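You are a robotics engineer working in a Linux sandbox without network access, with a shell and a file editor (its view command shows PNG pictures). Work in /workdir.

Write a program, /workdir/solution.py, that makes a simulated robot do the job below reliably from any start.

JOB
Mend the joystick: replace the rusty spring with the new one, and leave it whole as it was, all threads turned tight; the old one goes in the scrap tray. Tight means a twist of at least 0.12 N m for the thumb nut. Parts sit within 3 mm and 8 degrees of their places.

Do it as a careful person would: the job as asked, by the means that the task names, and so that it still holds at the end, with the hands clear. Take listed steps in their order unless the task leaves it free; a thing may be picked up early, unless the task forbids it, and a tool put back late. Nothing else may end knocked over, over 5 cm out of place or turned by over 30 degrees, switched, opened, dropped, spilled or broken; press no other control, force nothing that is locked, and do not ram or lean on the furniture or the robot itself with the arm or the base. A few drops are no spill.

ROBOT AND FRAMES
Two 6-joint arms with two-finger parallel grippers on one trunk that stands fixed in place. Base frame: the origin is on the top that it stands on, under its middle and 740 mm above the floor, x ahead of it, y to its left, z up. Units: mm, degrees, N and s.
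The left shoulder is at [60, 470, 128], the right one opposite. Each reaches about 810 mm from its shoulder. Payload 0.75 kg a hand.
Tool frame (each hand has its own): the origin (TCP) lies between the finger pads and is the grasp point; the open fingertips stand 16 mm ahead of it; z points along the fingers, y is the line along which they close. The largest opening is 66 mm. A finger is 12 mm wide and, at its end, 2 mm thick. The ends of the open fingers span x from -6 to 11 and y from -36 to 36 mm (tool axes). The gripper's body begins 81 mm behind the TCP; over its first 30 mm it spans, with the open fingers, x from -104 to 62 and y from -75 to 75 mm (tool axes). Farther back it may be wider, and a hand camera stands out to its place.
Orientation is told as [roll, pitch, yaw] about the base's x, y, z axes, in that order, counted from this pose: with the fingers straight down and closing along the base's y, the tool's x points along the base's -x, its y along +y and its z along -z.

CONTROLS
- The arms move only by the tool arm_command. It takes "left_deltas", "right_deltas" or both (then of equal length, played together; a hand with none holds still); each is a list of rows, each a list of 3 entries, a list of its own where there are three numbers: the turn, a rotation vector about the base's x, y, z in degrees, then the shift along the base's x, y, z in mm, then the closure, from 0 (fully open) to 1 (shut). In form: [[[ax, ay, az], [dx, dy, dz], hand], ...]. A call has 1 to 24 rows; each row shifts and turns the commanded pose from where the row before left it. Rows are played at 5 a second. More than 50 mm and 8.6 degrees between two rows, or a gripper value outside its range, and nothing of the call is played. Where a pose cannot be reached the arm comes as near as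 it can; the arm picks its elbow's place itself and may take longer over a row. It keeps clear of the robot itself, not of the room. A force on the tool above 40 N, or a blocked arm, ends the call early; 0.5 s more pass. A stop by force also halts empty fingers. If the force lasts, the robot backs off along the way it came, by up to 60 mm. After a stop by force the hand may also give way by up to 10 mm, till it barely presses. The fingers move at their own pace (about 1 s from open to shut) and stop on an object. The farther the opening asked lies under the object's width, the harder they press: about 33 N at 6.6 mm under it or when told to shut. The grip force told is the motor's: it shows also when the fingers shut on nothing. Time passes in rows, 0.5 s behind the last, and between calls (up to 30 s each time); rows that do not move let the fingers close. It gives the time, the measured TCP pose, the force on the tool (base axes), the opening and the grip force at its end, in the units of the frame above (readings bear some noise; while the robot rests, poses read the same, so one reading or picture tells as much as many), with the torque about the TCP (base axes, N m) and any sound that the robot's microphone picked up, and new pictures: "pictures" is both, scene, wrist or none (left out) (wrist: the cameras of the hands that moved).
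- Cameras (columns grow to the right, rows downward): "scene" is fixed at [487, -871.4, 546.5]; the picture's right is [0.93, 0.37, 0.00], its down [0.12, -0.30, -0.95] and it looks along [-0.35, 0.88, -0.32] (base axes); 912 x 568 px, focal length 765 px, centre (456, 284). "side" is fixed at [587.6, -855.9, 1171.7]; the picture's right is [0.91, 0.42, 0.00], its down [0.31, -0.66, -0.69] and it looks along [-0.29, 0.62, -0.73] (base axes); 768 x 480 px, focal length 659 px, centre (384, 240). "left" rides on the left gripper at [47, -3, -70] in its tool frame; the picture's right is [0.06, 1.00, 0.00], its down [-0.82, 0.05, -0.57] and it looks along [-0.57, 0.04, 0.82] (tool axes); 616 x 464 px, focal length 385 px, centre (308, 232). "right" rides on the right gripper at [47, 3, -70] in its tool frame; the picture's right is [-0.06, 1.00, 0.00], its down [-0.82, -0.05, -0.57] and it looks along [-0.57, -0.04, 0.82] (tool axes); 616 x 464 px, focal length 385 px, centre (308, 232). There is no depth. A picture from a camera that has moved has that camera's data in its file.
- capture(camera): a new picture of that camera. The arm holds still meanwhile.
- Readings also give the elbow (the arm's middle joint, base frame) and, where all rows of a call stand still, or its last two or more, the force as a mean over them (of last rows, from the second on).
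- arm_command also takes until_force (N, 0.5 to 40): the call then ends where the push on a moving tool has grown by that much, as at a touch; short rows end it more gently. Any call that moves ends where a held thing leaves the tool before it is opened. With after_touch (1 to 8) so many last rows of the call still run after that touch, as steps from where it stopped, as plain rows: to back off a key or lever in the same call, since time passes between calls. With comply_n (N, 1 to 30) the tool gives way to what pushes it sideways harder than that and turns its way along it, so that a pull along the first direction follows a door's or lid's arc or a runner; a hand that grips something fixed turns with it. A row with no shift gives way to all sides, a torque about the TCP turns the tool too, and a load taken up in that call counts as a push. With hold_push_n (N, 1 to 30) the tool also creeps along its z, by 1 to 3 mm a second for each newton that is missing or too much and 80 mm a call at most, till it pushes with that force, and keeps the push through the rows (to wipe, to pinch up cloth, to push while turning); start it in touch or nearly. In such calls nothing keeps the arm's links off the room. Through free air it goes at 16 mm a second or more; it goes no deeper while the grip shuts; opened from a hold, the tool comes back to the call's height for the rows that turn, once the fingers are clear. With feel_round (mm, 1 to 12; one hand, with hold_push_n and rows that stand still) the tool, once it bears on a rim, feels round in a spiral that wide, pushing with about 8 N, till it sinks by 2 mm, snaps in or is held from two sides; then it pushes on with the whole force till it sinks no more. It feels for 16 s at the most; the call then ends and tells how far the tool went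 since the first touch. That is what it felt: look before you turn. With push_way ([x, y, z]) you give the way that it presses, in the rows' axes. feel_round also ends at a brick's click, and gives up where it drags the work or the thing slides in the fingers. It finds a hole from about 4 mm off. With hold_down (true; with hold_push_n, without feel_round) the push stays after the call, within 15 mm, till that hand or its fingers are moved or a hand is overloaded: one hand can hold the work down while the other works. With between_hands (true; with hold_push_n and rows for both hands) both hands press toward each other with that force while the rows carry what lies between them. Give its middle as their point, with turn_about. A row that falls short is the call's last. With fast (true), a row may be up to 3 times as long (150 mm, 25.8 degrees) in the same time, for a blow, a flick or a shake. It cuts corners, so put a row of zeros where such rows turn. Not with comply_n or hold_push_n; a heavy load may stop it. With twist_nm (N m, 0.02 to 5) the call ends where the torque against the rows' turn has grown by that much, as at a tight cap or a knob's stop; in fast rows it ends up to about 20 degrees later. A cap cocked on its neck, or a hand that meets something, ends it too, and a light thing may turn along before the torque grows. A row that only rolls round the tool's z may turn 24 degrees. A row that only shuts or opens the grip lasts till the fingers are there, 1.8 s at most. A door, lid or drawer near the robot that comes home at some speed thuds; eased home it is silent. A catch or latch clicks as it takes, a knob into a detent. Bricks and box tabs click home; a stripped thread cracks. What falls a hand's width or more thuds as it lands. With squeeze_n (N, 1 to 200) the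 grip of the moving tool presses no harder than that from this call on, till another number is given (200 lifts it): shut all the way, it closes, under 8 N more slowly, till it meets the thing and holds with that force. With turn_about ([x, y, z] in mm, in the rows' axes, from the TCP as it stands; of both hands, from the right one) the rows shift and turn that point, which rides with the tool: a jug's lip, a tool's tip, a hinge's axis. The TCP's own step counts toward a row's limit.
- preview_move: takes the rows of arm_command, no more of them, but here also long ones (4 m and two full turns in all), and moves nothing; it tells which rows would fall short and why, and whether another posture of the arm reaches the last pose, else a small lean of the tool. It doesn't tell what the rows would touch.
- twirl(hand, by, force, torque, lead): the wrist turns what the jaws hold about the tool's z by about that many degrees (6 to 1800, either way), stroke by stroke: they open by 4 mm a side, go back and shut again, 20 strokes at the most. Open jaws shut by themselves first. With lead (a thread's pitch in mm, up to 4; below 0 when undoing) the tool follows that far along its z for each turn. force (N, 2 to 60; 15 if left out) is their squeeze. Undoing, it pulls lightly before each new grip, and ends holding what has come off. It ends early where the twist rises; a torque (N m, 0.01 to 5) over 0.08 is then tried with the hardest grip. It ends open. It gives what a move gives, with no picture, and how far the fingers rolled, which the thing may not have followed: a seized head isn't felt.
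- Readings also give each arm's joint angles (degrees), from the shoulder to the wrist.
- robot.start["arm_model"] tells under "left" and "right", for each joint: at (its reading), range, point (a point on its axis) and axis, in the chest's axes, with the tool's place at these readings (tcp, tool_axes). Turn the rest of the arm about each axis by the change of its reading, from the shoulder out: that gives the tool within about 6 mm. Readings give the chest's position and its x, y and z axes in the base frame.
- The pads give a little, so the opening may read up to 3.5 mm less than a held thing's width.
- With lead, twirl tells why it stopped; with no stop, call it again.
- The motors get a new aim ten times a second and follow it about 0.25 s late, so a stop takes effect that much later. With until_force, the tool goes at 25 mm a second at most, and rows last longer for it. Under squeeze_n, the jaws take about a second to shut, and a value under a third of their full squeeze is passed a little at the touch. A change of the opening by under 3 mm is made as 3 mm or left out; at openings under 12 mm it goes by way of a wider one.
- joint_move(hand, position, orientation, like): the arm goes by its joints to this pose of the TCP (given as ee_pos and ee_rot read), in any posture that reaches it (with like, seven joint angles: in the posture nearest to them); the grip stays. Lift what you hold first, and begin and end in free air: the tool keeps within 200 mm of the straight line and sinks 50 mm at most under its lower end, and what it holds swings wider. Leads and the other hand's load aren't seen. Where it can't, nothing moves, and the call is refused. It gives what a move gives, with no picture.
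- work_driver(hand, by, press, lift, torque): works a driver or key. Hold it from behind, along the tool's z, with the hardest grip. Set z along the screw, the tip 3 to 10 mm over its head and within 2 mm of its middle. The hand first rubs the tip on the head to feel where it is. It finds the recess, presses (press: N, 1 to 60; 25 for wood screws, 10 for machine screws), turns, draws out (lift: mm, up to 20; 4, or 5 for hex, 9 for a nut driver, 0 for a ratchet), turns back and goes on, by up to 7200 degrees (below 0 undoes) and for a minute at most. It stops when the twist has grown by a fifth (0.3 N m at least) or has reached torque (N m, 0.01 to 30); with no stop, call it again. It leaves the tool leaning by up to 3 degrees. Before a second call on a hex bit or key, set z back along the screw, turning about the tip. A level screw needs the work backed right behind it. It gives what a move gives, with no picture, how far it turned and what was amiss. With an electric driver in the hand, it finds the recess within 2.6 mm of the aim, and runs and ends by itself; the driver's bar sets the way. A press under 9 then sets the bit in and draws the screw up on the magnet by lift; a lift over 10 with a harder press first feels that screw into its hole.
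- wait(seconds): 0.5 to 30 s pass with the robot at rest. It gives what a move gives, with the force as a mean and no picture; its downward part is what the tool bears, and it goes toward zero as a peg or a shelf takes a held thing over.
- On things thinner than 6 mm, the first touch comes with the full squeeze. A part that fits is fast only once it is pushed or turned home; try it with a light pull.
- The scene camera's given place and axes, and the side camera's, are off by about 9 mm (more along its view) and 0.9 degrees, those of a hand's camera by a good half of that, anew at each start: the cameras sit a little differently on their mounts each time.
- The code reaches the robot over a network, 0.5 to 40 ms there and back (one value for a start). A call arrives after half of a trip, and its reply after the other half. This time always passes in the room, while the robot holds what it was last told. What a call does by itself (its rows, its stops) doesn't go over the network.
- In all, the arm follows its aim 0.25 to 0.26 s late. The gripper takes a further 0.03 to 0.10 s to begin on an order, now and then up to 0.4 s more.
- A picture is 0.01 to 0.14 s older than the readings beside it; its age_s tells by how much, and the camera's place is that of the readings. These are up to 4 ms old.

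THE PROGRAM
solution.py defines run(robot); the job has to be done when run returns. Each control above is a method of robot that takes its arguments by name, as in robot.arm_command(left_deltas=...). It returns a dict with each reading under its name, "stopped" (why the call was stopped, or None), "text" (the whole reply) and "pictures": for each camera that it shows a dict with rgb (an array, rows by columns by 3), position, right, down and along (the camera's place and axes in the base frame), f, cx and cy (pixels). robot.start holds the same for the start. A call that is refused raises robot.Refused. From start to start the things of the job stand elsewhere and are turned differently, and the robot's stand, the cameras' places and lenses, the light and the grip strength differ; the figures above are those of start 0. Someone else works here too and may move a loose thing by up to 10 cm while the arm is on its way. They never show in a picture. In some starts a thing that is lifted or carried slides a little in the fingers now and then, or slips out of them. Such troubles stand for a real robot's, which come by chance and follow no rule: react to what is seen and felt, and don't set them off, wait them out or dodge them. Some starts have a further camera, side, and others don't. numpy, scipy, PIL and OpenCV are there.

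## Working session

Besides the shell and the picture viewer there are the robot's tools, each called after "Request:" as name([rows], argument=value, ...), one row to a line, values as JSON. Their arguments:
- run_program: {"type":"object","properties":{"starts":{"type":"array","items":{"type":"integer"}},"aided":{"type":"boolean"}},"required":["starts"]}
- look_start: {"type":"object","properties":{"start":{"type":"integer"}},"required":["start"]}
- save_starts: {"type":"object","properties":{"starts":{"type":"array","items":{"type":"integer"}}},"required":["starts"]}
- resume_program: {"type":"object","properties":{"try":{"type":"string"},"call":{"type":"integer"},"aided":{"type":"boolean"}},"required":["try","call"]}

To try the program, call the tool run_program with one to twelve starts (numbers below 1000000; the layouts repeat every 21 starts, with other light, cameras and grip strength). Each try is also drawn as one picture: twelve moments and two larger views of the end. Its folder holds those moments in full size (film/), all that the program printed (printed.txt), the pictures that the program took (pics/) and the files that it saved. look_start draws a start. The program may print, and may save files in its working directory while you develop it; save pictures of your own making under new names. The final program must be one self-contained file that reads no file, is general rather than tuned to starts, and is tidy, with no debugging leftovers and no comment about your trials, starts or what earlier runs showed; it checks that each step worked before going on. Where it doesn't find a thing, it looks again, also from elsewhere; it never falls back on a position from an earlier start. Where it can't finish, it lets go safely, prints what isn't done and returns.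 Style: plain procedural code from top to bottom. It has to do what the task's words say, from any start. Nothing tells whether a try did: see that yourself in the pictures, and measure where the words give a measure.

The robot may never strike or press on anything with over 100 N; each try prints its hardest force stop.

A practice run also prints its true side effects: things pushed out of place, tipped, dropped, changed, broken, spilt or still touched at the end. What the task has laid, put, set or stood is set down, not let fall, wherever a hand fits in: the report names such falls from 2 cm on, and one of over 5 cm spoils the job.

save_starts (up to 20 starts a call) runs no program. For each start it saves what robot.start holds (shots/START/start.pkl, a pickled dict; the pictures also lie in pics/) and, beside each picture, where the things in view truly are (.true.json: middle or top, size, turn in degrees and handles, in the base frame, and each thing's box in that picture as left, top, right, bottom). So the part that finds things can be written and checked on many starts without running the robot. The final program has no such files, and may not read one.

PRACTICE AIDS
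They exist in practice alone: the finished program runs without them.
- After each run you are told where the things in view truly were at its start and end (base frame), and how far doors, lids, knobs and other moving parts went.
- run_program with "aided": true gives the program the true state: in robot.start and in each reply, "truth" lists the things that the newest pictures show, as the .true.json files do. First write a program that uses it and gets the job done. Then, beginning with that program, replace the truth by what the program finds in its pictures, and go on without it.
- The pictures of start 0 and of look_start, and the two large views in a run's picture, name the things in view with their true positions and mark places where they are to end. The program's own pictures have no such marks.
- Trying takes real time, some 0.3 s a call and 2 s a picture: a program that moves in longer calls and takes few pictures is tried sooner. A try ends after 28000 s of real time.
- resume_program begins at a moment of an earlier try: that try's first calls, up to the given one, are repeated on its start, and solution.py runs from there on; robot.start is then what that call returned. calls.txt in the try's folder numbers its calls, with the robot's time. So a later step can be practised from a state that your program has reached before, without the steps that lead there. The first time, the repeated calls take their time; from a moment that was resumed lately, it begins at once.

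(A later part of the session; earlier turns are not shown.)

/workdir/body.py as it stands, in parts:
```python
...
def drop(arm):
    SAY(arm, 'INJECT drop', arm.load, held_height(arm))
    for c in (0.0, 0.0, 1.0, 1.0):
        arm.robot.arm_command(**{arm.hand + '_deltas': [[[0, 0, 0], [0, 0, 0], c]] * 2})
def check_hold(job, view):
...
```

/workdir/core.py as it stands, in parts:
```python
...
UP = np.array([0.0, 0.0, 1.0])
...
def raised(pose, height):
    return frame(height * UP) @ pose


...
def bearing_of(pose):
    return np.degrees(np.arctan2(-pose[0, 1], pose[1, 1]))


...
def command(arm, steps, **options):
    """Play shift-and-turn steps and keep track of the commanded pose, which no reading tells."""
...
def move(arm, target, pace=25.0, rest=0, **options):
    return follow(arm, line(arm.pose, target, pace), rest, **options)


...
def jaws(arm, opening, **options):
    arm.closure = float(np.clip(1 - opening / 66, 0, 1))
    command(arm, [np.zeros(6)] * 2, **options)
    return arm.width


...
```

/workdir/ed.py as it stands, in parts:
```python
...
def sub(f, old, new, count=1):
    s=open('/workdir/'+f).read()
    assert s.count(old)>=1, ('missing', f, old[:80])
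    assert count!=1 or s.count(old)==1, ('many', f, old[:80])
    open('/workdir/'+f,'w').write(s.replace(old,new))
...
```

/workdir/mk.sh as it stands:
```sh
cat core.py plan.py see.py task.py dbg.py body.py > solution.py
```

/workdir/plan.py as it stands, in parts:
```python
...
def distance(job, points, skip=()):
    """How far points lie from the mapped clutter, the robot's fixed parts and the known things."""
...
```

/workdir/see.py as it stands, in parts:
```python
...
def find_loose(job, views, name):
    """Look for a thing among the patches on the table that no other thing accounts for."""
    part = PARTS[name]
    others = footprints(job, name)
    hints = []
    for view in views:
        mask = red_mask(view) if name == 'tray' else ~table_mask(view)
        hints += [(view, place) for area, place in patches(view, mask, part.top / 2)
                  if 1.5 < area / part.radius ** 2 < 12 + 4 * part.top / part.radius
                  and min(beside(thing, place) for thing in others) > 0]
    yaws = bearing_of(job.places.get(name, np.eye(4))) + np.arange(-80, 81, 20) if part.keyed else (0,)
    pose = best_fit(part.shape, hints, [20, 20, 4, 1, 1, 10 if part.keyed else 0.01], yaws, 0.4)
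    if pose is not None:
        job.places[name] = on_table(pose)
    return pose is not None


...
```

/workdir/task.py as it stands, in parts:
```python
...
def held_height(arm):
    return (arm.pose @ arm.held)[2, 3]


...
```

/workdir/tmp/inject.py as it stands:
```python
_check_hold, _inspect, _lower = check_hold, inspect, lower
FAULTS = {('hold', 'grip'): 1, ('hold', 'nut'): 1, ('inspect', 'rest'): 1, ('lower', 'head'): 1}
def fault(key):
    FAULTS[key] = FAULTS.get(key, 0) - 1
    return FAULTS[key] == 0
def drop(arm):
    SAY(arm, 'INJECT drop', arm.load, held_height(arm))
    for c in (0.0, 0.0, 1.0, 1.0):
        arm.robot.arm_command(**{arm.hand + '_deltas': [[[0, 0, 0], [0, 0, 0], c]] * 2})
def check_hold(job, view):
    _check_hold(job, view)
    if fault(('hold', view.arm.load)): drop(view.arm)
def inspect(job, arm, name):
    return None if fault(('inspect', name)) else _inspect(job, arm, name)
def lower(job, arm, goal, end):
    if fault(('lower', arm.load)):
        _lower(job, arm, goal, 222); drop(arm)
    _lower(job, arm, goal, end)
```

View /workdir/tmp/m.png

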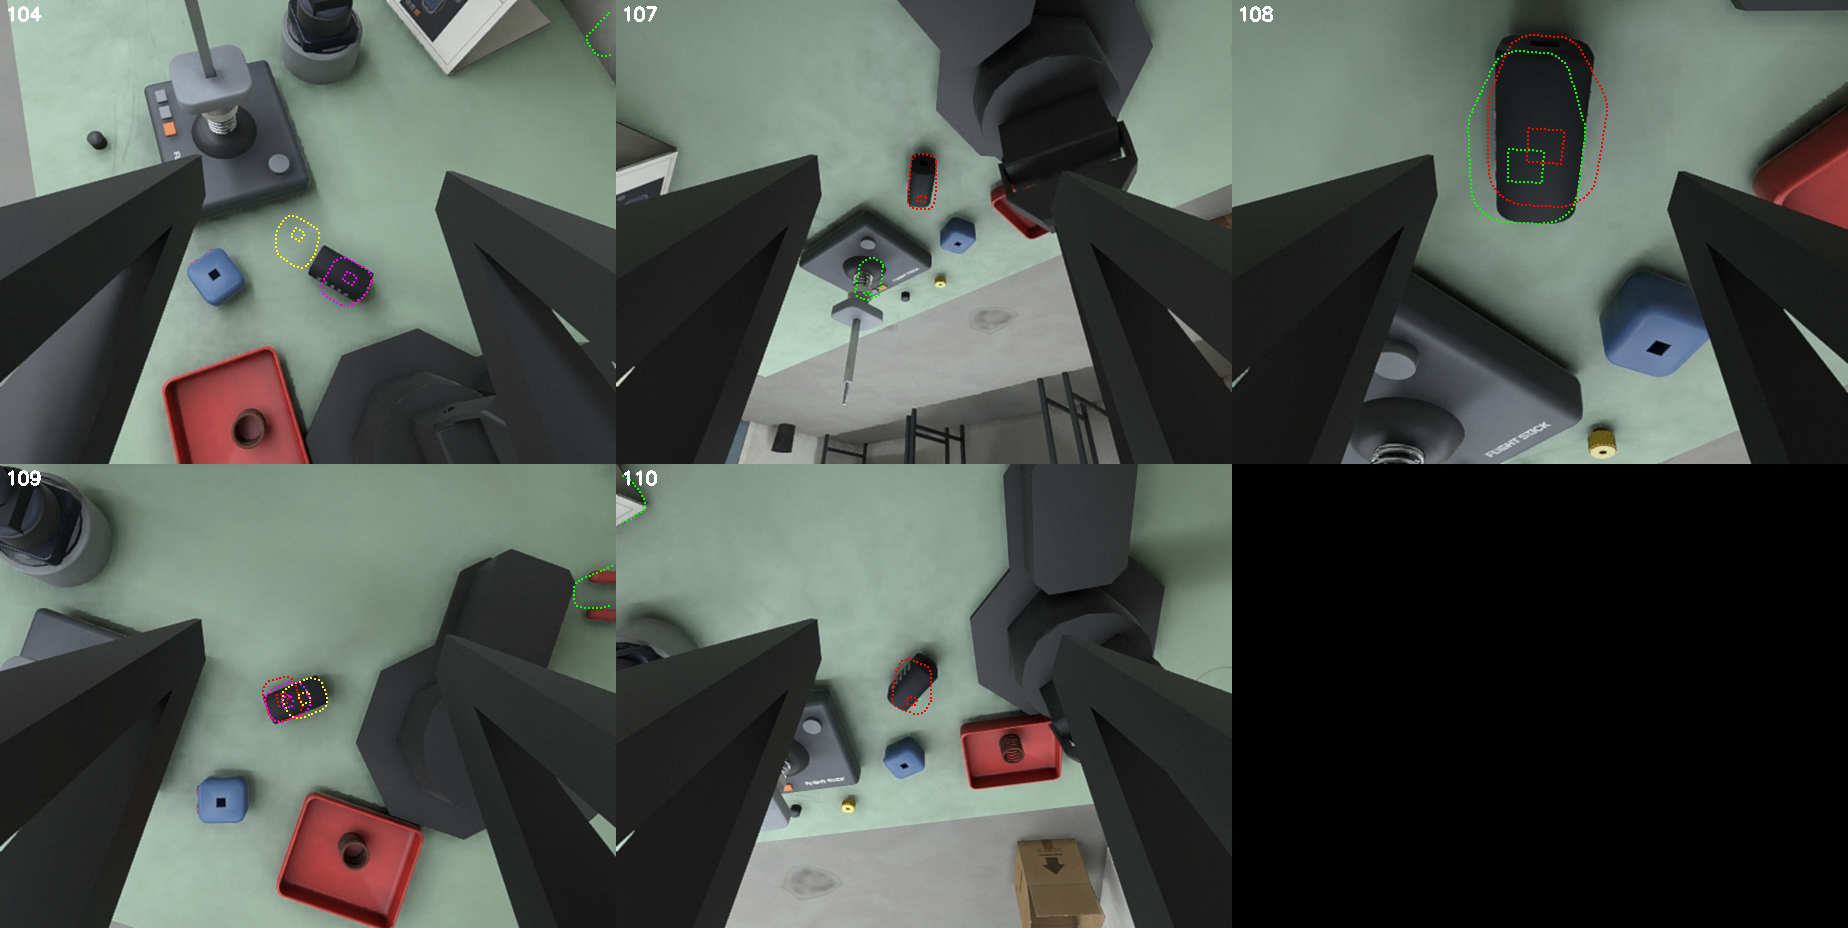

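```bash
cd /workdir && grep -h -B6 "hunted" runs/03[0-4]*/log.txt | grep "hint\|hunted" | sed 's/  */ /g' | cut -c1-120; echo; for r in runs/034*; do awk '/offsets/{f=1} /=====/{exit} f&&/hint/{q=$0; sub(/.* q /,"",q); split(q,a," "); printf "%s ", a[1]}' $r/log.txt; echo; done
```

```text
[l c631 v80 t853] hint v80 [ 60.7 216.5 0. ] q 0.79 [ 60.2 216.4 -0.5] 0
[l c631 v80 t853] hint v80 [195.7 -70.8 0. ] q 0.20 [191.2 -45.2 -0.8] 0
[l c631 v80 t853] hunted cup [ 36.2 54.8 0. 0. 0. -80. ]
[l c630 v82 t815] hint v82 [235.5 150.2 0. ] q 0.69 [235.8 149.4 0.2] 0
[l c630 v82 t815] hint v82 [638.5 -38.9 0. ] q 0.00 [653.8 -70.4 -0. ] 0
[l c630 v82 t815] hunted cup [ -6. -64.9 0. 0. 0. 140. ]
[l c760 v97 t1017] hint v97 [282.3 11.5 0. ] q 1.00 [282.4 13.3 -2. ] 142
[l c760 v97 t1017] hunted grip [ 6.8 -75.8 0. 0. 0. 1.7]
[l c657 v86 t840] hint v86 [173.3 310.8 0. ] q 0.97 merit 0.98 [174.5 312.4 0.6] 0
[l c657 v86 t840] hunted collar [-29.7 -83.7 0. 0. 0. 140. ]
[l c743 v95 t1011] hint v95 [ 23.7 -96.7 0. ] q 1.00 merit 0.99 [ 24.2 -95.8 -2.6] 163
[l c743 v95 t1011] hunted grip [-71.2 -24.6 0. 0. 0. 142.9]

0.97 0.73 0.57 0.53 0.43 0.79 0.67 0.63 0.68 0.37 0.36 0.33 0.10 
0.98 0.83 0.40 0.79 0.27 0.93 
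0.99 0.99 0.87 0.57 0.67 0.83 0.80 0.80 0.23 0.80 0.86 
0.98 0.30 0.12 0.10 0.80 0.34 0.28 0.50 0.20 0.10 0.27 0.30 
0.99 0.92 0.50 0.63 0.73 0.73 0.85 0.77 0.71 1.00 
0.99 0.83 0.73 0.63 0.63 0.89 
0.98 0.57 0.77 0.27 0.57 0.70 0.75 0.74 0.67 0.91 
0.78 0.88 0.30 0.67 0.77 0.23 0.30 0.13 0.33 0.00 
0.95 0.77 0.63 0.37 0.82 0.63 0.68 0.78 0.70 0.17 0.47 
0.91 0.20 0.63 0.87 
1.00 0.87 0.30 0.50 0.70 0.86 0.27 0.89 
0.74 0.96 0.73 0.98 0.99 0.57 0.62 0.67 0.60 0.73 0.53 0.00 0.43 0.84 0.90 
```

```bash
cd /workdir && python3 - <<'E'
from ed import *
sub('see.py','''    yaws = bearing_of(job.places''','''    if name in job.places:
        hints = [(view, place) for view, place in hints if distance(job, place + 3 * UP, [name]) > 0]
    yaws = bearing_of(job.places''')
sub('see.py','0.01], yaws, 0.4)','0.01], yaws, 0.57)')
sub('tmp/inject.py','''    for c in (0.0, 0.0, 1.0, 1.0):
        arm.robot.arm_command(**{arm.hand + '_deltas': [[[0, 0, 0], [0, 0, 0], c]] * 2})''','''    name, arm.load = arm.load, None
    jaws(arm, arm.width + 8); command(arm, [np.zeros(6)] * 2)
    move(arm, raised(arm.pose, 25 if held_height(arm) < 100 else 45), pace=8); jaws(arm, 0); arm.load = name''')
E
(cat tmp/body_main.py; cat tmp/inject.py; echo "RESUME=('/workdir/runs/036_start9/state_install_grip.pkl',13,None)") > body.py; sh mk.sh; grep CHECKPOINT runs/036_start9/log.txt
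```

```text
CHECKPOINT install_rest call 752
CHECKPOINT install_grip call 807
CHECKPOINT failed call 886
```

Request:
resume_program(try="036_start9", call=807)

```text
start 9: the program ran to its end; ended at 1777 s after 508 calls; force stops 0; side effects: none; picture: runs/037_start9/film.png
truly, at the start (base frame, mm): new spring middle [265.0, -185.0, 15.0], turned 167.0 degrees; spring cup middle [150.0, 100.0, 88.0], turned 90.0 degrees; spacer collar middle [150.0, 100.0, 104.0], turned 90.0 degrees; hand rest middle [150.0, 100.0, 120.0], turned 90.0 degrees; rubber grip middle [150.0, 100.0, 158.0], turned 90.0 degrees; stick head middle [152.0, 100.0, 204.0], turned 90.0 degrees; thumb nut middle [150.0, 100.0, 229.0], turned 90.0 degrees; end cap middle [150.0, 100.0, 246.0], turned 90.0 degrees; rusty spring middle [150.0, 100.0, 65.0], turned 90.0 degrees; scrap top [220.0, 400.0, 4.0], turned 90.0 degrees; scrap tray middle [220.0, 400.0, 13.0], turned 90.0 degrees; joystick base middle [150.0, 100.0, 123.0], turned 90.0 degrees
truly, at the end (base frame, mm): new spring middle [150.0, 101.0, 65.0], turned -4.0 degrees; spring cup middle [149.0, 101.0, 88.0], turned 90.0 degrees; spacer collar middle [149.0, 101.0, 104.0], turned -70.0 degrees; hand rest middle [149.0, 101.0, 120.0], turned 90.0 degrees; rubber grip middle [53.0, 262.0, 16.0], turned 140.0 degrees; stick head middle [202.0, 253.0, 16.0], turned 20.0 degrees; thumb nut middle [291.0, 143.0, 8.0], turned 174.0 degrees; end cap middle [292.0, 54.0, 8.0], turned 18.0 degrees; rusty spring middle [208.0, 400.0, 19.0], turned 45.0 degrees; scrap top [220.0, 400.0, 4.0], turned 90.0 degrees; scrap tray middle [220.0, 400.0, 13.0], turned 90.0 degrees
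 the fingers
[l c825 v103 t1117] SLIPPED grip [116. 245. 345.8] width 0.0
[l c836 v104 t1130] hunted grip [-45.5 20.3 -0. 0. 0. 13. ]
[l c848 v106 t1145] hunted grip [ -5.6 -11.6 0. 0. 0. 84.5]
[l c862 v108 t1166] hunted grip [-10.2 22.1 -0. 0. 0. 85.3]
[l c873 v110 t1179] hunted grip [-9.6 -4.9 0. 0. 0. 5.7]
[l c884 v112 t1191] hunted grip [ 17.9 -17.4 0. 0. 0. 90. ]
[l c898 v114 t1212] hunted grip [ 4.1 10.4 -0. 0. 0. -86.7]
[l c909 v116 t1225] hunted grip [ 1.4 0.5 0. 0. 0. -0.1]
[l c921 v118 t1237] hunted grip [-0.9 -7.8 0. 0. 0. 85.4]
[l c935 v120 t1259] hunted grip [-13.5 19.6 -0. 0. 0. -84.3]
[l c946 v122 t1271] hunted grip [ 12.4 -18.6 0. 0. 0. 86.1]
[l c960 v124 t1292] hunted grip [-12.2 18.5 -0. 0. 0. 88.5]
[l c971 v126 t1305] hunted grip [ 11.7 -18.4 0. 0. 0. -86.1]
[l c989 v129 t1330] hunted grip [ 0.9 -1.4 0. 0. 0. -1.1]
[l c990 v129 t1330] TROUBLE the grip could not be picked up
[l c1004 v131 t1352] hunted grip [-2.5 -1.2 0. 0. 0. -0. ]
[l c1019 v133 t1375] hunted grip [ 7.3 7.9 0. 0. 0. -0.8]
[l c1034 v135 t1398] hunted grip [-0. 0.4 0. 0. 0. -0.2]
[l c1048 v137 t1419] hunted grip [ -7.2 -4.7 0. 0. 0. -87.7]
[l c1059 v139 t1432] hunted grip [-1.5 0.6 0. 0. 0. -0.3]
[l c1070 v141 t1447] hunted grip [-0.2 0.4 0. 0. 0. -0.3]
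[l c1082 v143 t1463] hunted grip [ 0.2 0.3 0. 0. 0. -0.2]
[l c1093 v145 t1478] hunted grip [ 4.4 4. 0. 0. 0. -0.8]
[l c1104 v147 t1491] hunted grip [-0.1 -6.7 0. 0. 0. 86.7]
[l c1122 v150 t1517] hunted grip [-20. 9.8 0. 0. 0. 6.5]
[l c1135 v152 t1535] hunted grip [ 15.2 -13.4 0. 0. 0. -3.1]
[l c1149 v154 t1556] hunted grip [ 8.6 8.6 0. 0. 0. -0.7]
[l c1150 v154 t1556] TROUBLE the grip could not be picked up
[l c1165 v156 t1581] hunted grip [ 0.5 0.8 0. 0. 0. -0.1]
[l c1180 v158 t1604] hunted grip [ -4.4 1.1 -0. 0. 0. -85.5]
[l c1191 v160 t1617] hunted grip [-19.9 3.7 0. -0. -0. -90.6]
[l c1204 v162 t1635] hunted grip [ 15.6 -14.1 0. 0. 0. -1.6]
[l c1218 v164 t1655] hunted grip [ 8.4 8.9 0. 0. 0. -2.1]
[l c1233 v166 t1678] hunted grip [-17.2 13.7 -0. 0. 0. 88.6]
[l c1245 v168 t1692] hunted grip [ 12.1 -18.7 0. 0. 0. -85.4]
[l c1259 v170 t1714] hunted grip [-12.6 17.9 -0. 0. 0. 87.1]
[l c1270 v172 t1726] hunted grip [ 9.5 -16.5 0. 0. 0. 0.3]
[l c1281 v174 t1739] hunted grip [-8.9 17. 0. 0. 0. -0.1]
[l c1294 v175 t1756] FAILED closing on grip width 0.0 miss [ 0.1 -0.8 0.1 -0.1 -0.2 -0.1] F [-1.8 3.8 -2.7]
[l c1307 v177 t1769] hunted grip [ 15.2 -14.9 0. 0. 0. -87.6]
[l c1308 v177 t1769] TROUBLE the grip could not be picked up
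```

```bash
cd /workdir && cp tmp/body_main.py body.py && sh mk.sh && python3 lint.py
```

```text
unused local in PIC {'arm'}
unused top [] dup set()
```

Request:
run_program(starts=[19,20,21,22,24,25,26,27,28,30,31,38])

```text
start 19: the program ran to its end; ended at 1703 s after 1291 calls; force stops 0; side effects: none; picture: runs/038_start19/film.png
truly, at the start (base frame, mm): new spring middle [33.0, 142.0, 15.0], turned 7.0 degrees; spring cup middle [150.0, 100.0, 88.0], turned -90.0 degrees; spacer collar middle [150.0, 100.0, 104.0], turned -90.0 degrees; hand rest middle [150.0, 100.0, 120.0], turned -90.0 degrees; rubber grip middle [150.0, 100.0, 158.0], turned -90.0 degrees; stick head middle [148.0, 100.0, 204.0], turned -90.0 degrees; thumb nut middle [150.0, 100.0, 229.0], turned -90.0 degrees; end cap middle [150.0, 100.0, 246.0], turned -90.0 degrees; rusty spring middle [150.0, 100.0, 65.0], turned -90.0 degrees; scrap top [80.0, -200.0, 4.0], turned -90.0 degrees; joystick leaflet middle [423.0, 465.0, 133.0], turned -94.0 degrees; pliers middle [453.0, -443.0, 8.0], turned -75.0 degrees; torch middle [600.0, -400.0, 22.0], turned -100.0 degrees
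truly, at the end (base frame, mm): new spring middle [138.0, 107.0, 65.0], turned -15.0 degrees; spring cup middle [138.0, 108.0, 88.0], turned -77.0 degrees; spacer collar middle [138.0, 108.0, 104.0], turned -79.0 degrees; hand rest middle [138.0, 108.0, 120.0], turned -80.0 degrees; rubber grip middle [139.0, 108.0, 158.0], turned -79.0 degrees; stick head middle [137.0, 107.0, 204.0], turned -79.0 degrees; thumb nut middle [139.0, 107.0, 229.0], turned 10.0 degrees; end cap middle [139.0, 107.0, 246.0], turned -82.0 degrees; rusty spring middle [79.0, -199.0, 19.0], turned -41.0 degrees; scrap top [80.0, -200.0, 4.0], turned -90.0 degrees; joystick leaflet middle [423.0, 465.0, 133.0], turned -94.0 degrees; pliers middle [453.0, -443.0, 8.0], turned -75.0 degrees
done True 1287
[l c360 v52 t462] TROUBLE the grip slipped out of the fingers
[l c360 v52 t462] SLIPPED grip [149.8 108.9 173.5] width 8.8
[l c990 v130 t1284] inspect nut FAILED q 0.06
[l c992 v131 t1286] inspect nut FAILED q 0.16
[l c994 v132 t1287] inspect nut FAILED q 0.20
[l c995 v132 t1289] TROUBLE the nut could not be gripped
[l c1008 v134 t1308] hunted joystick [-14.1 -16.3 -0. 0. 0. 5. ]

start 20: the program ran to its end; ended at 1360 s after 1023 calls; force stops 0; side effects: none; picture: runs/038_start20/film.png
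truly, at the start (base frame, mm): new spring middle [196.0, 292.0, 15.0], turned -113.0 degrees; spring cup middle [150.0, 100.0, 88.0], turned -90.0 degrees; spacer collar middle [150.0, 100.0, 104.0], turned -90.0 degrees; hand rest middle [150.0, 100.0, 120.0], turned -90.0 degrees; rubber grip middle [150.0, 100.0, 158.0], turned -90.0 degrees; stick head middle [148.0, 100.0, 204.0], turned -90.0 degrees; thumb nut middle [150.0, 100.0, 229.0], turned -90.0 degrees; end cap middle [150.0, 100.0, 246.0], turned -90.0 degrees; rusty spring middle [150.0, 100.0, 65.0], turned -90.0 degrees; scrap top [80.0, -200.0, 4.0], turned -90.0 degrees; joystick leaflet middle [397.0, 443.0, 133.0], turned -76.0 degrees; pliers middle [453.0, -443.0, 8.0], turned -75.0 degrees; torch middle [600.0, -400.0, 22.0], turned -100.0 degrees
truly, at the end (base frame, mm): new spring middle [149.0, 103.0, 65.0], turned -64.0 degrees; spring cup middle [148.0, 104.0, 88.0], turned -90.0 degrees; spacer collar middle [149.0, 104.0, 104.0], turned -90.0 degrees; hand rest middle [149.0, 104.0, 120.0], turned -90.0 degrees; rubber grip middle [149.0, 103.0, 158.0], turned -90.0 degrees; stick head middle [147.0, 103.0, 204.0], turned -90.0 degrees; thumb nut middle [149.0, 104.0, 229.0], turned -146.0 degrees; end cap middle [149.0, 104.0, 246.0], turned -71.0 degrees; rusty spring middle [79.0, -201.0, 19.0], turned -41.0 degrees; scrap top [80.0, -200.0, 4.0], turned -90.0 degrees; joystick leaflet middle [397.0, 443.0, 133.0], turned -76.0 degrees; pliers middle [453.0, -443.0, 8.0], turned -75.0 degrees
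done True 1019
[l c741 v99 t978] hunted grip [-32.9 80.4 -0. 0. 0. 23.6]

start 21: the program ran to its end; ended at 1513 s after 1103 calls; force stops 0; side effects: none; picture: runs/038_start21/film.png
truly, at the start (base frame, mm): new spring middle [247.0, -160.0, 15.0], turned 172.0 degrees; spring cup middle [150.0, 100.0, 88.0], turned 90.0 degrees; spacer collar middle [150.0, 100.0, 104.0], turned 90.0 degrees; hand rest middle [150.0, 100.0, 120.0], turned 90.0 degrees; rubber grip middle [150.0, 100.0, 158.0], turned 90.0 degrees; stick head middle [152.0, 100.0, 204.0], turned 90.0 degrees; thumb nut middle [150.0, 100.0, 229.0], turned 90.0 degrees; end cap middle [150.0, 100.0, 246.0], turned 90.0 degrees; rusty spring middle [150.0, 100.0, 65.0], turned 90.0 degrees; scrap top [220.0, 400.0, 4.0], turned 90.0 degrees; scrap tray middle [220.0, 400.0, 13.0], turned 90.0 degrees
truly, at the end (base frame, mm): new spring middle [143.0, 120.0, 65.0], turned -21.0 degrees; spring cup middle [141.0, 119.0, 88.0], turned 85.0 degrees; spacer collar middle [141.0, 120.0, 104.0], turned 85.0 degrees; hand rest middle [142.0, 120.0, 120.0], turned 85.0 degrees; rubber grip middle [142.0, 119.0, 158.0], turned 85.0 degrees; stick head middle [143.0, 120.0, 204.0], turned 85.0 degrees; thumb nut middle [142.0, 119.0, 229.0], turned -56.0 degrees; end cap middle [142.0, 119.0, 246.0], turned 83.0 degrees; rusty spring middle [207.0, 401.0, 19.0], turned 46.0 degrees; scrap top [220.0, 400.0, 4.0], turned 90.0 degrees; scrap tray middle [220.0, 400.0, 13.0], turned 90.0 degrees
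done True 1099

start 22: the program ran to its end; ended at 1240 s after 957 calls; force stops 0; side effects: none; picture: runs/038_start22/film.png
truly, at the start (base frame, mm): new spring middle [22.0, 248.0, 15.0], turned -38.0 degrees; spring cup middle [150.0, 100.0, 88.0], turned -90.0 degrees; spacer collar middle [150.0, 100.0, 104.0], turned -90.0 degrees; hand rest middle [150.0, 100.0, 120.0], turned -90.0 degrees; rubber grip middle [150.0, 100.0, 158.0], turned -90.0 degrees; stick head middle [148.0, 100.0, 204.0], turned -90.0 degrees; thumb nut middle [150.0, 100.0, 229.0], turned -90.0 degrees; end cap middle [150.0, 100.0, 246.0], turned -90.0 degrees; rusty spring middle [150.0, 100.0, 65.0], turned -90.0 degrees; scrap top [80.0, -200.0, 4.0], turned -90.0 degrees; pliers middle [453.0, -443.0, 8.0], turned -75.0 degrees; joystick leaflet middle [484.0, 341.0, 133.0], turned -96.0 degrees; torch middle [600.0, -400.0, 22.0], turned -100.0 degrees; joystick base middle [150.0, 100.0, 123.0], turned -90.0 degrees
truly, at the end (base frame, mm): new spring middle [149.0, 107.0, 65.0], turned -42.0 degrees; spring cup middle [149.0, 106.0, 88.0], turned -101.0 degrees; spacer collar middle [148.0, 107.0, 104.0], turned -91.0 degrees; hand rest middle [148.0, 107.0, 120.0], turned -91.0 degrees; rubber grip middle [149.0, 107.0, 158.0], turned -90.0 degrees; stick head middle [147.0, 107.0, 204.0], turned -90.0 degrees; thumb nut middle [149.0, 107.0, 229.0], turned 143.0 degrees; end cap middle [149.0, 107.0, 246.0], turned -80.0 degrees; rusty spring middle [82.0, -199.0, 19.0], turned -41.0 degrees; scrap top [80.0, -200.0, 4.0], turned -90.0 degrees; joystick leaflet middle [484.0, 341.0, 133.0], turned -96.0 degrees; pliers middle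 [453.0, -443.0, 8.0], turned -75.0 degrees
done True 953
[l c758 v104 t970] hunted head [-48.2 84.3 -0. 0. 0. 0.3]

start 24: the program ran to its end; ended at 1243 s after 944 calls; force stops 0; side effects: none; picture: runs/038_start24/film.png
truly, at the start (base frame, mm): new spring middle [97.0, 287.0, 15.0], turned -51.0 degrees; spring cup middle [100.0, 150.0, 88.0], turned -90.0 degrees; spacer collar middle [100.0, 150.0, 104.0], turned -90.0 degrees; hand rest middle [100.0, 150.0, 120.0], turned -90.0 degrees; rubber grip middle [100.0, 150.0, 158.0], turned -90.0 degrees; stick head middle [98.0, 150.0, 204.0], turned -90.0 degrees; thumb nut middle [100.0, 150.0, 229.0], turned -90.0 degrees; end cap middle [100.0, 150.0, 246.0], turned -90.0 degrees; rusty spring middle [100.0, 150.0, 65.0], turned -90.0 degrees; pliers middle [403.0, -393.0, 8.0], turned -75.0 degrees; joystick leaflet middle [389.0, 527.0, 133.0], turned -102.0 degrees; torch middle [550.0, -350.0, 22.0], turned -100.0 degrees; joystick base middle [100.0, 150.0, 123.0], turned -90.0 degrees
truly, at the end (base frame, mm): new spring middle [99.0, 150.0, 65.0], turned 117.0 degrees; spring cup middle [100.0, 151.0, 88.0], turned -91.0 degrees; spacer collar middle [100.0, 151.0, 104.0], turned -91.0 degrees; hand rest middle [99.0, 151.0, 120.0], turned -90.0 degrees; rubber grip middle [100.0, 151.0, 158.0], turned -90.0 degrees; stick head middle [99.0, 151.0, 204.0], turned -90.0 degrees; thumb nut middle [100.0, 150.0, 229.0], turned 117.0 degrees; end cap middle [100.0, 150.0, 246.0], turned -70.0 degrees; rusty spring middle [30.0, -151.0, 19.0], turned -11.0 degrees; scrap top [30.0, -150.0, 4.0], turned -90.0 degrees; joystick leaflet middle [389.0, 527.0,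 133.0], turned -102.0 degrees; pliers middle [403.0, -393.0, 8.0], turned -75.0 degrees; torch middle [550.0, -350.0, 22.0], turned -100.0 degrees
done True 940
[l c138 v23 t178] hunted new spring [-97.4 -17.4 0. 0. 0. -0. ]

start 25: the program ran to its end; ended at 1382 s after 1100 calls; force stops 0; side effects: none; picture: runs/038_start25/film.png
truly, at the start (base frame, mm): new spring middle [36.0, 299.0, 15.0], turned -126.0 degrees; spring cup middle [150.0, 100.0, 88.0], turned -90.0 degrees; spacer collar middle [150.0, 100.0, 104.0], turned -90.0 degrees; hand rest middle [150.0, 100.0, 120.0], turned -90.0 degrees; rubber grip middle [150.0, 100.0, 158.0], turned -90.0 degrees; stick head middle [148.0, 100.0, 204.0], turned -90.0 degrees; thumb nut middle [150.0, 100.0, 229.0], turned -90.0 degrees; end cap middle [150.0, 100.0, 246.0], turned -90.0 degrees; rusty spring middle [150.0, 100.0, 65.0], turned -90.0 degrees; scrap top [80.0, -200.0, 4.0], turned -90.0 degrees; pliers middle [453.0, -443.0, 8.0], turned -75.0 degrees; joystick leaflet middle [387.0, 506.0, 133.0], turned -72.0 degrees; joystick base middle [150.0, 100.0, 123.0], turned -90.0 degrees; torch middle [600.0, -400.0, 22.0], turned -100.0 degrees
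truly, at the end (base frame, mm): new spring middle [148.0, 107.0, 65.0], turned -108.0 degrees; spring cup middle [146.0, 107.0, 88.0], turned -85.0 degrees; spacer collar middle [146.0, 107.0, 104.0], turned -85.0 degrees; hand rest middle [146.0, 108.0, 120.0], turned -92.0 degrees; rubber grip middle [146.0, 108.0, 158.0], turned -92.0 degrees; stick head middle [148.0, 108.0, 204.0], turned -92.0 degrees; thumb nut middle [147.0, 107.0, 229.0], turned 132.0 degrees; end cap middle [147.0, 107.0, 246.0], turned -100.0 degrees; rusty spring middle [80.0, -200.0, 19.0], turned -41.0 degrees; scrap top [80.0, -200.0, 4.0], turned -90.0 degrees; joystick leaflet middle [387.0, 506.0, 133.0], turned -72.0 degrees; pliers middle [453.0, -443.0, 8.0], turned -75.0 degrees
done True 1096
[l c305 v43 t387] TROUBLE the head slipped out of the fingers
[l c305 v43 t387] SLIPPED head [147.2 43.1 253.7] width 0.0
[l c313 v44 t397] hunted head [ 198.3 -273. -0. -0. -0. -92.5]
[l c643 v84 t804] hunted collar [ 11.1 -71.3 -0. 0. 0. 60. ]
[l c887 v114 t1109] TROUBLE the head could not be picked up

start 26: the program ran to its end; ended at 1476 s after 1116 calls; force stops 0; side effects: none; picture: runs/038_start26/film.png
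truly, at the start (base frame, mm): new spring middle [14.0, 248.0, 15.0], turned -48.0 degrees; spring cup middle [150.0, 50.0, 88.0], turned -90.0 degrees; spacer collar middle [150.0, 50.0, 104.0], turned -90.0 degrees; hand rest middle [150.0, 50.0, 120.0], turned -90.0 degrees; rubber grip middle [150.0, 50.0, 158.0], turned -90.0 degrees; stick head middle [148.0, 50.0, 204.0], turned -90.0 degrees; thumb nut middle [150.0, 50.0, 229.0], turned -90.0 degrees; end cap middle [150.0, 50.0, 246.0], turned -90.0 degrees; rusty spring middle [150.0, 50.0, 65.0], turned -90.0 degrees; scrap top [80.0, -250.0, 4.0], turned -90.0 degrees; joystick leaflet middle [383.0, 339.0, 133.0], turned -89.0 degrees; pliers middle [453.0, -493.0, 8.0], turned -75.0 degrees; joystick base middle [150.0, 50.0, 123.0], turned -90.0 degrees; torch middle [600.0, -450.0, 22.0], turned -100.0 degrees; scrap tray middle [80.0, -250.0, 13.0], turned -90.0 degrees
truly, at the end (base frame, mm): new spring middle [151.0, 52.0, 65.0], turned 23.0 degrees; spring cup middle [150.0, 54.0, 88.0], turned 13.0 degrees; spacer collar middle [150.0, 54.0, 104.0], turned -104.0 degrees; hand rest middle [149.0, 54.0, 120.0], turned -91.0 degrees; rubber grip middle [149.0, 53.0, 158.0], turned -91.0 degrees; stick head middle [148.0, 53.0, 204.0], turned -91.0 degrees; thumb nut middle [150.0, 53.0, 229.0], turned -169.0 degrees; end cap middle [150.0, 53.0, 246.0], turned -93.0 degrees; rusty spring middle [81.0, -250.0, 19.0], turned -60.0 degrees; scrap top [80.0, -250.0, 4.0], turned -90.0 degrees; joystick leaflet middle [383.0, 339.0, 133.0], turned -89.0 degrees; pliers middle [453.0, -493.0, 8.0], turned -75.0 degrees
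done True 1112
[l c679 v87 t890] hunted collar [ 36.4 73.9 0. 0. 0. -20. ]

start 27: the program ran to its end; ended at 1394 s after 1059 calls; force stops 0; side effects: none; picture: runs/038_start27/film.png
truly, at the start (base frame, mm): new spring middle [78.0, 340.0, 15.0], turned 112.0 degrees; spring cup middle [150.0, 150.0, 88.0], turned -90.0 degrees; spacer collar middle [150.0, 150.0, 104.0], turned -90.0 degrees; hand rest middle [150.0, 150.0, 120.0], turned -90.0 degrees; rubber grip middle [150.0, 150.0, 158.0], turned -90.0 degrees; stick head middle [148.0, 150.0, 204.0], turned -90.0 degrees; thumb nut middle [150.0, 150.0, 229.0], turned -90.0 degrees; end cap middle [150.0, 150.0, 246.0], turned -90.0 degrees; rusty spring middle [150.0, 150.0, 65.0], turned -90.0 degrees; scrap top [80.0, -150.0, 4.0], turned -90.0 degrees; joystick leaflet middle [480.0, 362.0, 133.0], turned -105.0 degrees; pliers middle [453.0, -393.0, 8.0], turned -75.0 degrees; joystick base middle [150.0, 150.0, 123.0], turned -90.0 degrees; torch middle [600.0, -350.0, 22.0], turned -100.0 degrees
truly, at the end (base frame, mm): new spring middle [151.0, 156.0, 65.0], turned -173.0 degrees; spring cup middle [152.0, 155.0, 88.0], turned -86.0 degrees; spacer collar middle [152.0, 155.0, 104.0], turned -82.0 degrees; hand rest middle [152.0, 155.0, 120.0], turned -87.0 degrees; rubber grip middle [152.0, 155.0, 158.0], turned -87.0 degrees; stick head middle [150.0, 155.0, 204.0], turned -87.0 degrees; thumb nut middle [152.0, 155.0, 229.0], turned 111.0 degrees; end cap middle [152.0, 155.0, 246.0], turned -90.0 degrees; rusty spring middle [80.0, -148.0, 19.0], turned 19.0 degrees; scrap top [80.0, -150.0, 4.0], turned -90.0 degrees; joystick leaflet middle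 [480.0, 362.0, 133.0], turned -105.0 degrees; pliers middle [453.0, -393.0, 8.0], turned -75.0 degrees
done True 1055

start 28: the program ran to its end; ended at 1452 s after 1178 calls; force stops 0; side effects: none; picture: runs/038_start28/film.png
truly, at the start (base frame, mm): new spring middle [143.0, 226.0, 15.0], turned 92.0 degrees; spring cup middle [150.0, 100.0, 88.0], turned -90.0 degrees; spacer collar middle [150.0, 100.0, 104.0], turned -90.0 degrees; hand rest middle [150.0, 100.0, 120.0], turned -90.0 degrees; rubber grip middle [150.0, 100.0, 158.0], turned -90.0 degrees; stick head middle [148.0, 100.0, 204.0], turned -90.0 degrees; thumb nut middle [150.0, 100.0, 229.0], turned -90.0 degrees; end cap middle [150.0, 100.0, 246.0], turned -90.0 degrees; rusty spring middle [150.0, 100.0, 65.0], turned -90.0 degrees; scrap top [80.0, -200.0, 4.0], turned -90.0 degrees; joystick leaflet middle [390.0, 277.0, 133.0], turned -89.0 degrees; pliers middle [453.0, -443.0, 8.0], turned -75.0 degrees; torch middle [600.0, -400.0, 22.0], turned -100.0 degrees; joystick base middle [150.0, 100.0, 123.0], turned -90.0 degrees
truly, at the end (base frame, mm): new spring middle [150.0, 104.0, 65.0], turned 99.0 degrees; spring cup middle [151.0, 105.0, 88.0], turned -89.0 degrees; spacer collar middle [152.0, 104.0, 104.0], turned -91.0 degrees; hand rest middle [152.0, 104.0, 120.0], turned -88.0 degrees; rubber grip middle [-34.0, 182.0, 30.0], turned 99.0 degrees; stick head middle [101.0, -65.0, 16.0], turned -160.0 degrees; thumb nut middle [29.0, 238.0, 8.0], turned 175.0 degrees; end cap middle [192.0, 274.0, 8.0], turned -141.0 degrees; rusty spring middle [68.0, -199.0, 19.0], turned -42.0 degrees; scrap top [80.0, -200.0, 4.0], turned -90.0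 degrees; joystick leaflet middle [390.0, 277.0, 133.0], turned -89.0 degrees; pliers middle [453.0, -443.0, 8.0], turned -75.0 degrees
FAILED Trouble('the grip could not be picked up') install grip 1171
[l c615 v77 t799] FAILED closing on new spring width 12.5 miss [-0.5 0.3 -0.4 0.1 0. 0.1] F [-1.5 -1.1 -0.1]
[l c618 v77 t802] TROUBLE the new spring does not go onto its seat
[l c895 v110 t1166] hunted grip [-62.7 51.9 0. 0. 0. -0.4]
[l c908 v112 t1180] hunted grip [-0.5 -0.1 0. 0. 0. 0.1]
[l c919 v114 t1191] hunted grip [-0.4 -0.2 0. 0. 0. 0.1]
[l c930 v116 t1202] hunted grip [0.2 0.2 0. 0. 0. 0.1]
[l c941 v118 t1213] hunted grip [0.2 0.2 0. 0. 0. 0. ]
[l c952 v120 t1224] hunted grip [-0.3 -0.2 0. 0. 0. -0.1]
[l c963 v122 t1236] hunted grip [-0.2 -0.1 0. 0. 0. 0. ]
[l c964 v122 t1236] TROUBLE the grip could not be picked up
[l c977 v124 t1250] hunted grip [0.2 0.4 0. 0. 0. 0. ]
[l c988 v126 t1261] hunted grip [ 0.1 -0.1 0. 0. 0. 0. ]
[l c999 v128 t1272] hunted grip [-0.2 0.1 0. 0. 0. -0. ]
[l c1010 v130 t1283] hunted grip [-0.1 -0.4 0. 0. 0. 0. ]
[l c1021 v132 t1295] hunted grip [-0. -0.1 0. 0. 0. -0.1]
[l c1032 v134 t1306] hunted grip [-0.2 -0.1 0. 0. 0. 0. ]
[l c1033 v134 t1306] TROUBLE the grip could not be picked up
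[l c1046 v136 t1320] hunted grip [ 0.2 0. 0. 0. 0. -0. ]
[l c1057 v138 t1331] hunted grip [-0. 0.3 0. 0. 0. 0.1]
[l c1068 v140 t1342] hunted grip [0.3 0.1 0. 0. 0. 0. ]
[l c1079 v142 t1353] hunted grip [ 0.4 -0.1 0. 0. 0. -0. ]
[l c1090 v144 t1364] hunted grip [-0.3 -0.3 0. 0. 0. -0.1]
[l c1101 v146 t1375] hunted grip [-0.3 -0.1 0. 0. 0. -0. ]
[l c1102 v146 t1375] TROUBLE the grip could not be picked up
[l c1115 v148 t1389] hunted grip [ 0.1 -0.1 0. 0. 0. 0.1]
[l c1126 v150 t1400] hunted grip [-0.2 -0. 0. 0. 0. 0. ]
[l c1137 v152 t1412] hunted grip [0.1 0.3 0. 0. 0. 0. ]
[l c1148 v154 t1423] hunted grip [0.1 0.1 0. 0. 0. 0.1]
[l c1159 v156 t1434] hunted grip [-0. 0. 0. 0. 0. 0.1]
[l c1170 v158 t1445] hunted grip [-0.2 -0. 0. 0. 0. -0. ]
[l c1171 v158 t1445] TROUBLE the grip could not be picked up

start 30: the program ran to its end; ended at 1493 s after 1068 calls; force stops 0; side effects: none; picture: runs/038_start30/film.png
truly, at the start (base frame, mm): new spring middle [265.0, -185.0, 15.0], turned 167.0 degrees; spring cup middle [150.0, 100.0, 88.0], turned 90.0 degrees; spacer collar middle [150.0, 100.0, 104.0], turned 90.0 degrees; hand rest middle [150.0, 100.0, 120.0], turned 90.0 degrees; rubber grip middle [150.0, 100.0, 158.0], turned 90.0 degrees; stick head middle [152.0, 100.0, 204.0], turned 90.0 degrees; thumb nut middle [150.0, 100.0, 229.0], turned 90.0 degrees; end cap middle [150.0, 100.0, 246.0], turned 90.0 degrees; rusty spring middle [150.0, 100.0, 65.0], turned 90.0 degrees; scrap top [220.0, 400.0, 4.0], turned 90.0 degrees; scrap tray middle [220.0, 400.0, 13.0], turned 90.0 degrees
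truly, at the end (base frame, mm): new spring middle [149.0, 101.0, 65.0], turned -4.0 degrees; spring cup middle [149.0, 100.0, 88.0], turned 90.0 degrees; spacer collar middle [150.0, 101.0, 104.0], turned 90.0 degrees; hand rest middle [150.0, 101.0, 120.0], turned 90.0 degrees; rubber grip middle [150.0, 101.0, 158.0], turned 90.0 degrees; stick head middle [151.0, 101.0, 204.0], turned 90.0 degrees; thumb nut middle [150.0, 100.0, 229.0], turned -65.0 degrees; end cap middle [150.0, 100.0, 246.0], turned 88.0 degrees; rusty spring middle [208.0, 401.0, 19.0], turned 45.0 degrees; scrap top [220.0, 400.0, 4.0], turned 90.0 degrees; scrap tray middle [220.0, 400.0, 13.0], turned 90.0 degrees
done True 1064
[l c876 v113 t1218] hunted nut [ 53. -17.1 0. 0. 0. -0. ]

start 31: the program ran to its end; ended at 1310 s after 1011 calls; force stops 0; side effects: none; picture: runs/038_start31/film.png
truly, at the start (base frame, mm): new spring middle [-2.0, 213.0, 15.0], turned -1.0 degrees; spring cup middle [150.0, 100.0, 88.0], turned -90.0 degrees; spacer collar middle [150.0, 100.0, 104.0], turned -90.0 degrees; hand rest middle [150.0, 100.0, 120.0], turned -90.0 degrees; rubber grip middle [150.0, 100.0, 158.0], turned -90.0 degrees; stick head middle [148.0, 100.0, 204.0], turned -90.0 degrees; thumb nut middle [150.0, 100.0, 229.0], turned -90.0 degrees; end cap middle [150.0, 100.0, 246.0], turned -90.0 degrees; rusty spring middle [150.0, 100.0, 65.0], turned -90.0 degrees; scrap top [80.0, -200.0, 4.0], turned -90.0 degrees; pliers middle [453.0, -443.0, 8.0], turned -75.0 degrees; joystick leaflet middle [490.0, 379.0, 133.0], turned -73.0 degrees; torch middle [600.0, -400.0, 22.0], turned -100.0 degrees
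truly, at the end (base frame, mm): new spring middle [150.0, 99.0, 65.0], turned -13.0 degrees; spring cup middle [151.0, 101.0, 88.0], turned -101.0 degrees; spacer collar middle [150.0, 101.0, 104.0], turned -101.0 degrees; hand rest middle [150.0, 100.0, 120.0], turned -90.0 degrees; rubber grip middle [150.0, 101.0, 158.0], turned -88.0 degrees; stick head middle [149.0, 100.0, 204.0], turned -90.0 degrees; thumb nut middle [150.0, 101.0, 229.0], turned 133.0 degrees; end cap middle [150.0, 101.0, 246.0], turned -88.0 degrees; rusty spring middle [81.0, -199.0, 19.0], turned -41.0 degrees; scrap top [80.0, -200.0, 4.0], turned -90.0 degrees; joystick leaflet middle [490.0, 379.0, 133.0], turned -73.0 degrees; pliers middle [453.0, -443.0, 8.0], turned -75.0 degrees
done True 1007

start 38: the program ran to its end; ended at 1392 s after 1033 calls; force stops 1, the hardest at 56 N; side effects: none; picture: runs/038_start38/film.png
truly, at the start (base frame, mm): new spring middle [126.0, 249.0, 15.0], turned -22.0 degrees; spring cup middle [150.0, 100.0, 88.0], turned -90.0 degrees; spacer collar middle [150.0, 100.0, 104.0], turned -90.0 degrees; hand rest middle [150.0, 100.0, 120.0], turned -90.0 degrees; rubber grip middle [150.0, 100.0, 158.0], turned -90.0 degrees; stick head middle [148.0, 100.0, 204.0], turned -90.0 degrees; thumb nut middle [150.0, 100.0, 229.0], turned -90.0 degrees; end cap middle [150.0, 100.0, 246.0], turned -90.0 degrees; rusty spring middle [150.0, 100.0, 65.0], turned -90.0 degrees; scrap top [80.0, -200.0, 4.0], turned -90.0 degrees; joystick leaflet middle [398.0, 259.0, 133.0], turned -99.0 degrees; pliers middle [453.0, -443.0, 8.0], turned -75.0 degrees; torch middle [600.0, -400.0, 22.0], turned -100.0 degrees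; joystick base middle [150.0, 100.0, 123.0], turned -90.0 degrees
truly, at the end (base frame, mm): new spring middle [146.0, 113.0, 65.0], turned 129.0 degrees; spring cup middle [146.0, 113.0, 88.0], turned -80.0 degrees; hand rest middle [146.0, 112.0, 120.0], turned -91.0 degrees; rubber grip middle [146.0, 112.0, 158.0], turned -91.0 degrees; stick head middle [145.0, 113.0, 204.0], turned -91.0 degrees; thumb nut middle [146.0, 113.0, 229.0], turned 122.0 degrees; end cap middle [146.0, 113.0, 246.0], turned -91.0 degrees; rusty spring middle [80.0, -200.0, 19.0], turned -30.0 degrees; scrap top [80.0, -200.0, 4.0], turned -90.0 degrees; joystick leaflet middle [398.0, 259.0, 133.0], turned -99.0 degrees; pliers middle [453.0, -443.0, 8.0], turned -75.0 degrees
done True 1029
```

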